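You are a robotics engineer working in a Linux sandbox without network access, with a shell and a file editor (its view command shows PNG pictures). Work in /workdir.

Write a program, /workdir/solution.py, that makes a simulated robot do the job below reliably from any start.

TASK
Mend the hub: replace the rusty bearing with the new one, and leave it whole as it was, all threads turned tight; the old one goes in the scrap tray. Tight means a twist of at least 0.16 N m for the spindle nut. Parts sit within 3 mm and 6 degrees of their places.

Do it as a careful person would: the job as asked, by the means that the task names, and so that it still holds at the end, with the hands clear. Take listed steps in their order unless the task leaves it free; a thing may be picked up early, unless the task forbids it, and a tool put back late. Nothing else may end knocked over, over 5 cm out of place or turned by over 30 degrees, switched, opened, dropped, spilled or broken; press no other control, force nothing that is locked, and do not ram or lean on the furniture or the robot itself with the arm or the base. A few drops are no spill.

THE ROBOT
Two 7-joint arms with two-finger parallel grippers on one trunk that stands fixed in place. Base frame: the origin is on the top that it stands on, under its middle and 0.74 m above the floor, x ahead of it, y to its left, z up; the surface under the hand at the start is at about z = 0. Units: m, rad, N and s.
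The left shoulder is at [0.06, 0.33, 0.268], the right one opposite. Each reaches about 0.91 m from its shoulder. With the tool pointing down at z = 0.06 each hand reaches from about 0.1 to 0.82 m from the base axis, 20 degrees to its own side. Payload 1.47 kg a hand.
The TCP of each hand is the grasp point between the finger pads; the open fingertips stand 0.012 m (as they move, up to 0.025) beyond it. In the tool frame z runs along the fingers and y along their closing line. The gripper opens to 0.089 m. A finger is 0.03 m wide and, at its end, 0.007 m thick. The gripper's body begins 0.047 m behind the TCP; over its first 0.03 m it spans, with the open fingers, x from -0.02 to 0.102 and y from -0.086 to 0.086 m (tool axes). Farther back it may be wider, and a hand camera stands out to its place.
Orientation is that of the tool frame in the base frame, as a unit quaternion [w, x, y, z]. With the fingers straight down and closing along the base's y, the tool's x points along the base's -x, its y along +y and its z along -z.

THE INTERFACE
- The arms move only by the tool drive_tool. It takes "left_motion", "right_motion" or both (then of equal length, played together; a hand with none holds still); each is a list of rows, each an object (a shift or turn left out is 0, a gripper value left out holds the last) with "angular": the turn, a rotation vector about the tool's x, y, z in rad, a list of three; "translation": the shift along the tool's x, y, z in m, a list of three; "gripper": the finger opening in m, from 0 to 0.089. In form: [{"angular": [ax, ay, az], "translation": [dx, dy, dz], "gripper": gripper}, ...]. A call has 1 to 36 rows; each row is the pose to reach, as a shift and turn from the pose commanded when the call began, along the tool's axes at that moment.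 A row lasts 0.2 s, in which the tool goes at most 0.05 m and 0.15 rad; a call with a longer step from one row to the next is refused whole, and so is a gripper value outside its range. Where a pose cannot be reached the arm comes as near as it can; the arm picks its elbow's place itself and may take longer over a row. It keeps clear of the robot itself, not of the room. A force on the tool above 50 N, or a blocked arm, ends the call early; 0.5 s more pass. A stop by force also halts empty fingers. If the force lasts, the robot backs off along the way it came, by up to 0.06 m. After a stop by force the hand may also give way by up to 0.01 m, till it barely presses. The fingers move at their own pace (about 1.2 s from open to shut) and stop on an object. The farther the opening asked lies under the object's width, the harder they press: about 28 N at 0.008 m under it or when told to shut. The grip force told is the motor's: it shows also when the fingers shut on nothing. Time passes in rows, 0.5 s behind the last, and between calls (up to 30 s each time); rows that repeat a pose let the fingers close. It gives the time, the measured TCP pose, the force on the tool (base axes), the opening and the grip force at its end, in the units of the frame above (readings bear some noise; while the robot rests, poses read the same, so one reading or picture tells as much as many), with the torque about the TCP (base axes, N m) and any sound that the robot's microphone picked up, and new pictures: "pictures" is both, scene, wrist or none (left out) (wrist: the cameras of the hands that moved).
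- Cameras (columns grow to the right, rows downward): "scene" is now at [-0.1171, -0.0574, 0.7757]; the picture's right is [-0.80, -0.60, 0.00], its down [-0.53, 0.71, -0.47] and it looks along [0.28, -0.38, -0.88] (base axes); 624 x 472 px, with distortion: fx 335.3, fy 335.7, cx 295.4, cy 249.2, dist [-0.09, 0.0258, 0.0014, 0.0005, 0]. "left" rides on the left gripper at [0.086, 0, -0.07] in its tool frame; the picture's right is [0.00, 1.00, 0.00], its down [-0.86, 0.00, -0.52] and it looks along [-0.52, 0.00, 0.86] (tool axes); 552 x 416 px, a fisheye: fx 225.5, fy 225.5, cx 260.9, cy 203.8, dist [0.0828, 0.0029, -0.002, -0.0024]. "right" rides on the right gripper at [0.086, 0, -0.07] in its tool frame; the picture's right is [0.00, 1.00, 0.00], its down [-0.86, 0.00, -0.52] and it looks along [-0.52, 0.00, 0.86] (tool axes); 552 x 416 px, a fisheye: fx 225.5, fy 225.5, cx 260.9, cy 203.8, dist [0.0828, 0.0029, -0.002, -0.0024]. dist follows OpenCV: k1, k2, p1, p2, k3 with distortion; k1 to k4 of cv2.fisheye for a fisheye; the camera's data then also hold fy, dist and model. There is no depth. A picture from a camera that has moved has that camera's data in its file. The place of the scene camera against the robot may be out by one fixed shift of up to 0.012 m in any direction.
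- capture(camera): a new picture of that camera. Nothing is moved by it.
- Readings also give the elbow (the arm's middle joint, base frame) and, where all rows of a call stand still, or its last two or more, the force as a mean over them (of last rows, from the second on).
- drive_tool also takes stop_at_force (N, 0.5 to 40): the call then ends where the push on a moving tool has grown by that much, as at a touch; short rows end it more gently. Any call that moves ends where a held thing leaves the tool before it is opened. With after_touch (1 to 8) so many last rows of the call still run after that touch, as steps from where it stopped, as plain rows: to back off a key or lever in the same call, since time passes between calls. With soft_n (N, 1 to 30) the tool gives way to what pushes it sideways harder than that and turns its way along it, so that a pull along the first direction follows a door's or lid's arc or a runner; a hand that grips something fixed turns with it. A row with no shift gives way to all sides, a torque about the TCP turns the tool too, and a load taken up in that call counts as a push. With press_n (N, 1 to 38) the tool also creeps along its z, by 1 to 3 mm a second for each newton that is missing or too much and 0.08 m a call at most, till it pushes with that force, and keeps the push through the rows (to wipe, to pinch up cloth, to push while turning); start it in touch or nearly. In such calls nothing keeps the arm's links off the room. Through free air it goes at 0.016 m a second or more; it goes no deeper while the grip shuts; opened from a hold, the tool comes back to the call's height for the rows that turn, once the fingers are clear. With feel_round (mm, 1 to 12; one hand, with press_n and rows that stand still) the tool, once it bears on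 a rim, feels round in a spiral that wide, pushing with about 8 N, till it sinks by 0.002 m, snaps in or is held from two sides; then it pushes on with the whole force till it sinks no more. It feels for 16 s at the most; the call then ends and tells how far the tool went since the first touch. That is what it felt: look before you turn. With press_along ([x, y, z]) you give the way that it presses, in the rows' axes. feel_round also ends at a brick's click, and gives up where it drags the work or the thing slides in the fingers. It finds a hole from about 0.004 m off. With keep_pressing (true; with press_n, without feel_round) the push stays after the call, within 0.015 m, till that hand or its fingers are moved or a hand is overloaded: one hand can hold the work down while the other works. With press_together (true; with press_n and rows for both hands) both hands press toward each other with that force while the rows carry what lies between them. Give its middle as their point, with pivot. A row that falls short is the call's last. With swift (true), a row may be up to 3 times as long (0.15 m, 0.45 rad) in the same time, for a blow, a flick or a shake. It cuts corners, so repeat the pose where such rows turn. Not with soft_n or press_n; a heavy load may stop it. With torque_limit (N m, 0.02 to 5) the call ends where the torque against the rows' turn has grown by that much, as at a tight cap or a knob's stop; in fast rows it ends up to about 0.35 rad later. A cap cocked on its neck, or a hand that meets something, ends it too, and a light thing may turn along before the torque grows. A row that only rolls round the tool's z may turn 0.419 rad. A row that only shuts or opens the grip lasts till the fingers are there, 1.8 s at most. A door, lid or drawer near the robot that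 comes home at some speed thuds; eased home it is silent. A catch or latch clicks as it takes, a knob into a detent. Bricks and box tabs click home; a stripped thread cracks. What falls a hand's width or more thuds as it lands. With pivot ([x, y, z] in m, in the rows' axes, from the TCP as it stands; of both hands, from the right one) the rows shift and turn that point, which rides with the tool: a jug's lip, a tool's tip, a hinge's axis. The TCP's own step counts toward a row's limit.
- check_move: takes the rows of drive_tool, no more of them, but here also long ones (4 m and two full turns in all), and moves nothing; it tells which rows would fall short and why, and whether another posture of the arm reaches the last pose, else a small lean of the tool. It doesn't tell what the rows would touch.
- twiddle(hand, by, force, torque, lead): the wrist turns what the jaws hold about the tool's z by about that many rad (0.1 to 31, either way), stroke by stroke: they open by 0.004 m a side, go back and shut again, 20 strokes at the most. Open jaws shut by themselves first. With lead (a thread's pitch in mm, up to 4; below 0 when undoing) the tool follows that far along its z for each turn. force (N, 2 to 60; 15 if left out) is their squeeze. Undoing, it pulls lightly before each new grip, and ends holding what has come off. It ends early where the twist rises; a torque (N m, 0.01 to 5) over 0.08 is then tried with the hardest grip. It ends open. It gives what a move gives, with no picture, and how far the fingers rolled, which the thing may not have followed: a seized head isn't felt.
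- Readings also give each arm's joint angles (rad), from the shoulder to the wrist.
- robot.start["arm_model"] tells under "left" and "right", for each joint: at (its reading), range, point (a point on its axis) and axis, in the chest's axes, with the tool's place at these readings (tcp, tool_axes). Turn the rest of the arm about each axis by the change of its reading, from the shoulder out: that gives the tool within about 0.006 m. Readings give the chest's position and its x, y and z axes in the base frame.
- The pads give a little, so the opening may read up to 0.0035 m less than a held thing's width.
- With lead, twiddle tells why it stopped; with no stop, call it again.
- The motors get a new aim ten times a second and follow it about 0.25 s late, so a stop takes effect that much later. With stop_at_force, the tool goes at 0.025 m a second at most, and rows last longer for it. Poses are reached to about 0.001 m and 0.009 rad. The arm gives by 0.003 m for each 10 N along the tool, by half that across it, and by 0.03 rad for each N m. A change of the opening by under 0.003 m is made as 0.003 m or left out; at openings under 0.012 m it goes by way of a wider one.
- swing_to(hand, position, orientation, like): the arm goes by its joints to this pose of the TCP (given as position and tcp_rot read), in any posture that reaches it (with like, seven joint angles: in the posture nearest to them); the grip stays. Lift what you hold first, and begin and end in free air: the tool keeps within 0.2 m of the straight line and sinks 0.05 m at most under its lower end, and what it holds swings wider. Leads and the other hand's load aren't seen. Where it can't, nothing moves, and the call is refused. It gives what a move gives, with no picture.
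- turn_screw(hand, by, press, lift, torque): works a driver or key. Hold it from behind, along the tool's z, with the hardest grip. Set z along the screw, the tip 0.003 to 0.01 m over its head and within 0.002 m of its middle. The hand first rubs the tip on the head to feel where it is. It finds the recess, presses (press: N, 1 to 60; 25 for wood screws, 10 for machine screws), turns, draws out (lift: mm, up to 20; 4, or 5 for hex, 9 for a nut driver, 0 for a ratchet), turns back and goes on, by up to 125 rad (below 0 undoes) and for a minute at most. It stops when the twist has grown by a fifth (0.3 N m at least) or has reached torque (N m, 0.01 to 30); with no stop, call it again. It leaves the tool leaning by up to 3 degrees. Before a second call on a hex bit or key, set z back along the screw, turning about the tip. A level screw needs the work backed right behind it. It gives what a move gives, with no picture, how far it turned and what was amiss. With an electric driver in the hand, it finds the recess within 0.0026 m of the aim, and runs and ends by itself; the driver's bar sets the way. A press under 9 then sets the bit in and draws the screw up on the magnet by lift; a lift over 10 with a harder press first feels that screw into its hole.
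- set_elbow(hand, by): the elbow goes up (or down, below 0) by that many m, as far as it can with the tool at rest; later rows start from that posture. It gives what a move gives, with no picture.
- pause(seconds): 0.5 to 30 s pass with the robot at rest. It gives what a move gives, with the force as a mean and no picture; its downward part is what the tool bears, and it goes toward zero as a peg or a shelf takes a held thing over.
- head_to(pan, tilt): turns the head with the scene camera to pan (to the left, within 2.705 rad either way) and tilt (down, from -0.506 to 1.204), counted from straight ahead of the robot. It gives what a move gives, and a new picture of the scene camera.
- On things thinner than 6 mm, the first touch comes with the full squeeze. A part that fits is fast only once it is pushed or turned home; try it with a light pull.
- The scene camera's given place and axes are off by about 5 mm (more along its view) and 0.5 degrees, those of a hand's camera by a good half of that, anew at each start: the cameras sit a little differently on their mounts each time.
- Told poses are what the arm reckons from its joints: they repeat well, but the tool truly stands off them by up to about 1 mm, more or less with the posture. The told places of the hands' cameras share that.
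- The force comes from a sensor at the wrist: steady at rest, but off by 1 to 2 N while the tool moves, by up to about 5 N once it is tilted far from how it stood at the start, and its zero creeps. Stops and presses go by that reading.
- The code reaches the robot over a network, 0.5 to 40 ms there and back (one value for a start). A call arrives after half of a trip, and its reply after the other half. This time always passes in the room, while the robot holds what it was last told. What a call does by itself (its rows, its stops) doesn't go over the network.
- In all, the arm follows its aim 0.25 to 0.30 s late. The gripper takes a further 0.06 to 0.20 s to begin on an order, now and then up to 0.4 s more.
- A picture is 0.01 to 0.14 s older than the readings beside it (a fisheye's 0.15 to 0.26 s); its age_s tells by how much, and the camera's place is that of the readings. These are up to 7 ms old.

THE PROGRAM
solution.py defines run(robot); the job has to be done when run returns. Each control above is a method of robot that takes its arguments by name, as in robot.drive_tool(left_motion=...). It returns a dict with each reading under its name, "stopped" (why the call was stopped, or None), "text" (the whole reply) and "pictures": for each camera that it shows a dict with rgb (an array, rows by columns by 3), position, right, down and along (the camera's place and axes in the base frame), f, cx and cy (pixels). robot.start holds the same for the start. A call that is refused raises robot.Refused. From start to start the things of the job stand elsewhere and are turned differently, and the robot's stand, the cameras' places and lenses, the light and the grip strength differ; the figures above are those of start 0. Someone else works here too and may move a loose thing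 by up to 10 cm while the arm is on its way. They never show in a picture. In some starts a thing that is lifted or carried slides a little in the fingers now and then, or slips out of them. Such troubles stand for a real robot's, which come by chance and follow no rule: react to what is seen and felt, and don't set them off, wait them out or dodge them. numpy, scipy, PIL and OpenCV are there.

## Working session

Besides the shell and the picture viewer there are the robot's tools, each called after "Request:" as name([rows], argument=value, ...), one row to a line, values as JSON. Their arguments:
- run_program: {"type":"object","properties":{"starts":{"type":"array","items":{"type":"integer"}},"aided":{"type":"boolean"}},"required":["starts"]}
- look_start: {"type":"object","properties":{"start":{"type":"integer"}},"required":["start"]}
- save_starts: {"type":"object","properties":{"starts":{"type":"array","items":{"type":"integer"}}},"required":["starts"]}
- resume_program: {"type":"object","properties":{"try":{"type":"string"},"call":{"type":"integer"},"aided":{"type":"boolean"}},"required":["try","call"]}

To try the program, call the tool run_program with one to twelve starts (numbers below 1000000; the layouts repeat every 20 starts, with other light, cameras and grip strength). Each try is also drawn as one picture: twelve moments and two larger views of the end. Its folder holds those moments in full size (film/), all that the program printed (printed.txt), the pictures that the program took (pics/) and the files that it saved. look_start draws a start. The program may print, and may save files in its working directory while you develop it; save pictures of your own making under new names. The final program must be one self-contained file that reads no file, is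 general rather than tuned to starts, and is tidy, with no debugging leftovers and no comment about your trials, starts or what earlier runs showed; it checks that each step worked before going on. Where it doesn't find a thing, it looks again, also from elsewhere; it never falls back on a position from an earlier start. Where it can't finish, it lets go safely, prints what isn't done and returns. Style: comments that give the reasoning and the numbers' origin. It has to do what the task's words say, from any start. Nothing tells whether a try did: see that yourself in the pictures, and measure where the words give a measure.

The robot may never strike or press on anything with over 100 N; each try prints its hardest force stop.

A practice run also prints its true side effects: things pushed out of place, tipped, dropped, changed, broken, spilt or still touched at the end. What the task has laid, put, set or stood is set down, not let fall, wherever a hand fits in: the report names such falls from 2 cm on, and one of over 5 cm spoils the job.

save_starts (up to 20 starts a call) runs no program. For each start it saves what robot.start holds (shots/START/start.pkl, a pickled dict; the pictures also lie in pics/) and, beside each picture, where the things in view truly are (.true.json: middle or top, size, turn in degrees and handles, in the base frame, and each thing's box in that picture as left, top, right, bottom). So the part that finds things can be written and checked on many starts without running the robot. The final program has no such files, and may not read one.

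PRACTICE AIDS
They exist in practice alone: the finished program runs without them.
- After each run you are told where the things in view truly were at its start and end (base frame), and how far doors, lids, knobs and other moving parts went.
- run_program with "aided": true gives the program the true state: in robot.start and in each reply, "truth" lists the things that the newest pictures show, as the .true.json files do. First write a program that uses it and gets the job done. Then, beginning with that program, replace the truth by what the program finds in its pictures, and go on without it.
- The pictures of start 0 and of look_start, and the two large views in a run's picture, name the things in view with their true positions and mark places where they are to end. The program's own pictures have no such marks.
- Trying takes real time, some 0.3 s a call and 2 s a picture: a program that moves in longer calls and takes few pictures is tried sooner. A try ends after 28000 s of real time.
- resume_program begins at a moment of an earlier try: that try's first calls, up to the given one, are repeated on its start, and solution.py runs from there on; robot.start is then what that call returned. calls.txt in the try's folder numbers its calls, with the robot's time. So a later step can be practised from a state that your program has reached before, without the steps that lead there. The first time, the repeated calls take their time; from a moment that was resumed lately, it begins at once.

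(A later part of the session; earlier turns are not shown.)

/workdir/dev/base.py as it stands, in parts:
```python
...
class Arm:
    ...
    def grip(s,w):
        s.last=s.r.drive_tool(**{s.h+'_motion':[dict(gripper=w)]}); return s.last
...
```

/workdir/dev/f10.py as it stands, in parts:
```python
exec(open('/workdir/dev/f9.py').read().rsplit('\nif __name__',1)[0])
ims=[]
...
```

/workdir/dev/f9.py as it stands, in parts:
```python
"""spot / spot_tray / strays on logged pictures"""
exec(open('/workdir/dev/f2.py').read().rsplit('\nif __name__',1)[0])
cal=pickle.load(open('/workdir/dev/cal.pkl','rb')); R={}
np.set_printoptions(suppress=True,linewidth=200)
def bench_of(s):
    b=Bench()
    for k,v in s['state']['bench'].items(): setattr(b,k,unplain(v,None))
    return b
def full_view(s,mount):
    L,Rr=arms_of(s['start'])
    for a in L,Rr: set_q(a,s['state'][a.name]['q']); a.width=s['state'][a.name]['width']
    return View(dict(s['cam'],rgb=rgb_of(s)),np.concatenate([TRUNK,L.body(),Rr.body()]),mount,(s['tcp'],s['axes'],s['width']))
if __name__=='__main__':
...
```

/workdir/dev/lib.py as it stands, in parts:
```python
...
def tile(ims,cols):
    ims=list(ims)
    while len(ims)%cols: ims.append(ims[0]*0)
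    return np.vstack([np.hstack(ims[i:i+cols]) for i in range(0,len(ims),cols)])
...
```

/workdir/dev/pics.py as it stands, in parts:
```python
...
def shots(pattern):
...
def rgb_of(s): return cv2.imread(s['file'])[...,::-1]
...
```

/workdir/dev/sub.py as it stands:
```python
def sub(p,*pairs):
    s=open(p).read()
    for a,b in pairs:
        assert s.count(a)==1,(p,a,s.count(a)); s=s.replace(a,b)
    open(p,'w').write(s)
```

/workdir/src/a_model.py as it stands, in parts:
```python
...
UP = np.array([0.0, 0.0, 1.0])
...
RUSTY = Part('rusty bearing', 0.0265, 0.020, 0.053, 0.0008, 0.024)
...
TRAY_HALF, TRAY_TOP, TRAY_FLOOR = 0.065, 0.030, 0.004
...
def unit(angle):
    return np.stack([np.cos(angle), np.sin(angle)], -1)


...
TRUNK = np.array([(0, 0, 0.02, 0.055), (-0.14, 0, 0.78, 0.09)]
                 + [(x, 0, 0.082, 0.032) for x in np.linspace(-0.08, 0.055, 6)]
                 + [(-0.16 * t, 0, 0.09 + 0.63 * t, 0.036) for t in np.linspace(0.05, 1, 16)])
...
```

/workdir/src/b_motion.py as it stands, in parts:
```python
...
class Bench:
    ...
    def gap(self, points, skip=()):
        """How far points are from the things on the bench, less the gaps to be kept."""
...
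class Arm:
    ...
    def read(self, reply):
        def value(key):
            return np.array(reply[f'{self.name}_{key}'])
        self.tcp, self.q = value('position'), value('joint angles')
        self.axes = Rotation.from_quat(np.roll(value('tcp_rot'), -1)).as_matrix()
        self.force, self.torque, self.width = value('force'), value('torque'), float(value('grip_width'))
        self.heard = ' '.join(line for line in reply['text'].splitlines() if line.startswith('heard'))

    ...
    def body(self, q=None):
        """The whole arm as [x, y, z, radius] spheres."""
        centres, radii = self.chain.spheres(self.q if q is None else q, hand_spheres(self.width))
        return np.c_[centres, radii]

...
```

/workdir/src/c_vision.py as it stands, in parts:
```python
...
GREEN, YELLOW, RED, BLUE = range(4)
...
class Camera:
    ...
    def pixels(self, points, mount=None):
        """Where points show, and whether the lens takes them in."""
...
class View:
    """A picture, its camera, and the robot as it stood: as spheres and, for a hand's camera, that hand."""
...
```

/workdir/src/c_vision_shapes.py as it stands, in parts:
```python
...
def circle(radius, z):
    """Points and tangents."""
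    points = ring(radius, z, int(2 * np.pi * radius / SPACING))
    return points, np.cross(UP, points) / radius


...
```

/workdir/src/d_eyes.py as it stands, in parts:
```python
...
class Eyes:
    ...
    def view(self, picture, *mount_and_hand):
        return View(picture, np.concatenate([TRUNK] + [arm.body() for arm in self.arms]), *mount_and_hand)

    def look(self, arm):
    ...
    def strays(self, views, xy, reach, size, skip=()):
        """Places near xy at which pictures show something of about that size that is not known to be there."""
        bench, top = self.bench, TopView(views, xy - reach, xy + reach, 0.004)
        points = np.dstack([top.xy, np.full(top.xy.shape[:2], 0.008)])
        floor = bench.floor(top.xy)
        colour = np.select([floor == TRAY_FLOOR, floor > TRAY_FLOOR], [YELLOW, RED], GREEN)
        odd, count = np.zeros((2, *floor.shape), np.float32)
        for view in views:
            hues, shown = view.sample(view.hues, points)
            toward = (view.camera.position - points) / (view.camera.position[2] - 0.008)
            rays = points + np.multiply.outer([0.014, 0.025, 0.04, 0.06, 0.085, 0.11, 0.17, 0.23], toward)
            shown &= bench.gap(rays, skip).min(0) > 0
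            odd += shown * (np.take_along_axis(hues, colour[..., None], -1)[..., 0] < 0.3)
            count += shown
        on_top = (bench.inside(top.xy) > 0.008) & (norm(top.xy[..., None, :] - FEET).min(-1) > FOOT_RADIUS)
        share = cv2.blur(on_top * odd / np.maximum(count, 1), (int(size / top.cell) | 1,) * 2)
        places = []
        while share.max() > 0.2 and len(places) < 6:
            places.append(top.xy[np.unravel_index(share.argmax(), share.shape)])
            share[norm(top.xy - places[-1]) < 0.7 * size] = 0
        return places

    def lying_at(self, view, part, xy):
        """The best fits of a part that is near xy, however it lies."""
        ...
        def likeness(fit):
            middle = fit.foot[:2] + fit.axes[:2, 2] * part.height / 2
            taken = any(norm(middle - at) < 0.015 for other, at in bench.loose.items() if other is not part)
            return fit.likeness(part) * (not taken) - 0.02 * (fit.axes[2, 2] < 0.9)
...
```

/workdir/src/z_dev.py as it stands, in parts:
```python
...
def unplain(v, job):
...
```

View /workdir/pics/strays.png

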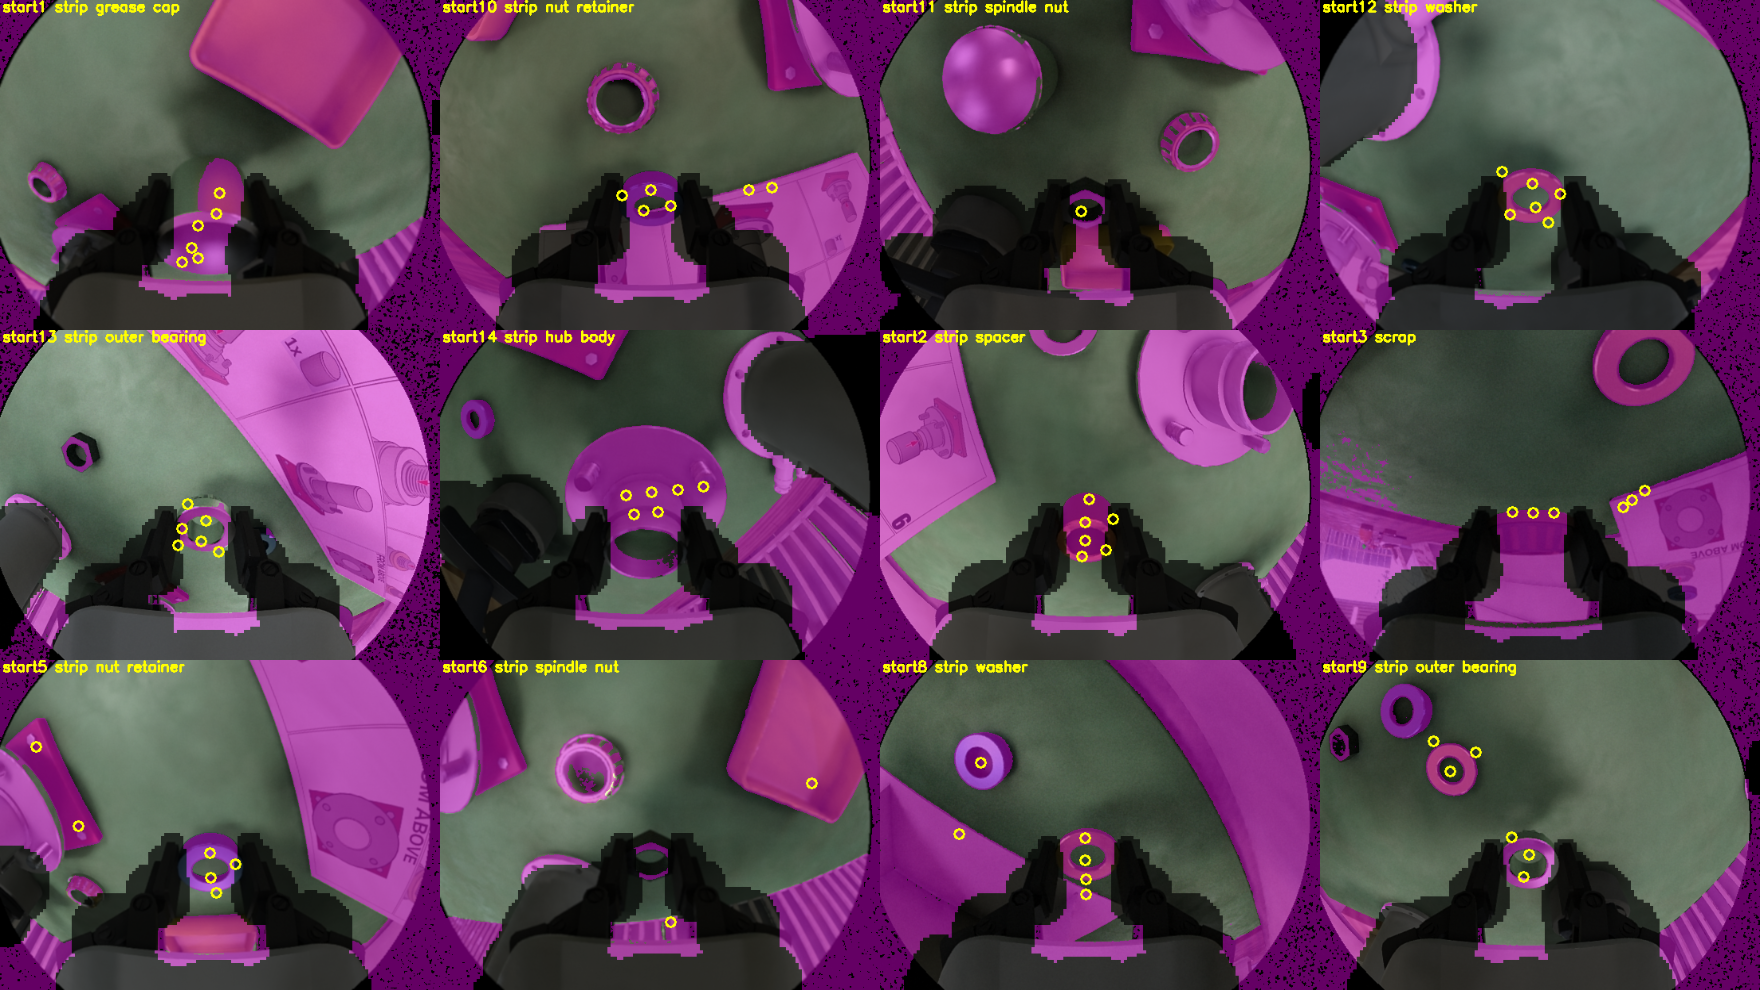

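```bash
cd /workdir; cat > /tmp/e.py <<'E'
exec(open('/workdir/dev/sub.py').read())
sub('src/d_eyes.py',
("""            rays = points + np.multiply.outer([0.014, 0.025, 0.04, 0.06, 0.085, 0.11, 0.17, 0.23], toward)
            shown &= bench.gap(rays, skip).min(0) > 0
""","""            gaps = bench.gap(points + np.multiply.outer([0, 0.014, 0.025, 0.04, 0.06, 0.085, 0.11, 0.17, 0.23], toward), skip)
            shown &= (gaps[1:].min(0) > 0) & ((gaps[0] > 0.002) | (floor > TRAY_FLOOR))
"""),
("""        return View(picture, np.concatenate([TRUNK] + [arm.body() for arm in self.arms]), *mount_and_hand)
""","""        held = [[(*(arm.tcp + arm.axes @ arm.grip.foot + UP * arm.grip.part.height / 2),
                  np.hypot(arm.grip.part.radius, arm.grip.part.height / 2))] for arm in self.arms if arm.grip]
        return View(picture, np.concatenate([TRUNK] + [arm.body() for arm in self.arms] + held), *mount_and_hand)
"""))
sub('dev/f9.py',
("""    return View(dict(s['cam'],rgb=rgb_of(s)),np.concatenate([TRUNK,L.body(),Rr.body()]),mount,(s['tcp'],s['axes'],s['width']))""",
"""    for a in L,Rr: a.grip=unplain(s['state'][a.name]['grip'],None)
    return Eyes(None,[L,Rr],None).view(dict(s['cam'],rgb=rgb_of(s)),mount,(s['tcp'],s['axes'],s['width']))"""))
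E
python3 /tmp/e.py; cat > dev/f11.py <<'E'
exec(open('/workdir/dev/f9.py').read().rsplit('\nif __name__',1)[0])
ims=[]
cases={'start10':[235],'start3':[367,237],'start5':[213,215],'start9':[295,297,211]}
for run,(hub,mount,hand) in cal.items():
  for s in shots(run):
    if s['call'] not in cases.get(run[4:],[]): continue
    v=full_view(s,mount*(s['hand']==hand)); b=bench_of(s); E=Eyes(None,[],b)
    p=RUSTY if s['step']=='scrap' else BYNAME[s['step'].split(' ',1)[1]]; t=s['truth'].get(p)
    xy=b.loose[p]=np.array(t['centre'][:2])+0.06*unit(s['call']*1.0)
    t0=time.time(); st=E.strays([v],xy,0.2,2*p.radius,skip=(p,)); t1=time.time()
    im=np.ascontiguousarray(v.rgb[...,::-1].astype('u1'))
    g=(v.hues[...,GREEN]<0.3)&(v.clear>0.99)
    im2=im.copy(); im2[g]=(0.7*im2[g]+(60,0,60)).astype('u1'); im2[v.clear<0.99]//=2
    for q in st:
        u=v.camera.pixels(np.r_[q,0.008])[0]; cv2.circle(im2,(int(u[0]),int(u[1])),6,(0,255,255),2)
        f=max(E.lying_at(v,p,q),key=lambda f:f.likeness(p))
        print(run[4:],s['call'],((q-t['centre'][:2])*1000).round(),'like %.2f n %d shown %.2f tilt %.0f'%(f.likeness(p),len(f.points),f.shown,np.degrees(np.arccos(f.axes[2,2]))),((f.foot[:2]+f.axes[:2,2]*p.height/2-t['centre'][:2])*1000).round())
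        for w in v.camera.pixels(f.foot+f.points)[0]:
            if 0<=w[0]<552 and 0<=w[1]<416: im2[int(w[1]),int(w[0])]=(0,255,0)
    print('   strays %.2fs fits %.1fs'%(t1-t0,time.time()-t1))
    cv2.putText(im2,run[4:]+' '+s['step'],(3,14),0,0.6,(0,255,255),2)
    ims.append(cv2.resize(im2,(480,362)))
cv2.imwrite('/workdir/pics/strays.png',tile(ims,4))
E
OMP_NUM_THREADS=1 python3 dev/f11.py
```

```text
start10 235 [-1.  3.] like 0.53 n 236 shown 1.00 tilt 0 [2. 1.]
start10 235 [ 11. -33.] like 0.08 n 216 shown 1.00 tilt 106 [ 12. -12.]
start10 235 [39.  3.] like 0.14 n 232 shown 1.00 tilt 0 [27. 11.]
   strays 0.04s fits 2.6s
start3 237 [-11.  -7.] like 0.47 n 235 shown 1.00 tilt 0 [-4. -2.]
start3 237 [-211.   93.] like 0.30 n 220 shown 1.00 tilt 0 [-221.  104.]
start3 237 [21. 13.] like 0.24 n 235 shown 1.00 tilt 0 [3. 0.]
start3 237 [-171.   97.] like 0.17 n 229 shown 1.00 tilt 180 [-178.   93.]
start3 237 [-155.   41.] like 0.36 n 219 shown 1.00 tilt 0 [-134.   44.]
   strays 0.04s fits 4.3s
start3 367 [1. 0.] like 0.44 n 140 shown 1.00 tilt 0 [-1. -1.]
start3 367 [21. 60.] like 0.37 n 74 shown 0.54 tilt 90 [18. 73.]
   strays 0.04s fits 0.6s
start5 213 [ 1. -3.] like 0.33 n 236 shown 1.00 tilt 0 [ 0. -1.]
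start5 213 [  9. 133.] like 0.33 n 222 shown 1.00 tilt 0 [ 19. 125.]
start5 213 [-3. 37.] like 0.05 n 235 shown 1.00 tilt 0 [10. 36.]
   strays 0.04s fits 2.4s
start5 215 [-8. -1.] like 0.41 n 235 shown 1.00 tilt 0 [ 0. -2.]
start5 215 [  8. 135.] like 0.36 n 220 shown 1.00 tilt 0 [ 18. 125.]
start5 215 [ 28. -13.] like 0.15 n 244 shown 1.00 tilt 180 [11. -7.]
start5 215 [ 4. 35.] like 0.08 n 235 shown 1.00 tilt 0 [15. 34.]
start5 215 [  4. 227.] like 0.22 n 230 shown 1.00 tilt 106 [ -0. 209.]
   strays 0.04s fits 4.0s
start9 211 [-0.  3.] like 0.55 n 245 shown 1.00 tilt 0 [-0.  3.]
start9 211 [-12.  39.] like 0.06 n 248 shown 1.00 tilt 180 [-7. 16.]
start9 211 [ 12. -33.] like 0.17 n 226 shown 1.00 tilt 106 [  2. -14.]
   strays 0.04s fits 2.3s
start9 295 [-23.  18.] like 0.26 n 190 shown 0.98 tilt 72 [-8.  7.]
start9 295 [ 5. 30.] like 0.20 n 130 shown 0.66 tilt 0 [ 0. 11.]
   strays 0.04s fits 1.8s
start9 297 [-3. -4.] like 0.32 n 138 shown 1.00 tilt 90 [12. -2.]
   strays 0.04s fits 1.1s
```

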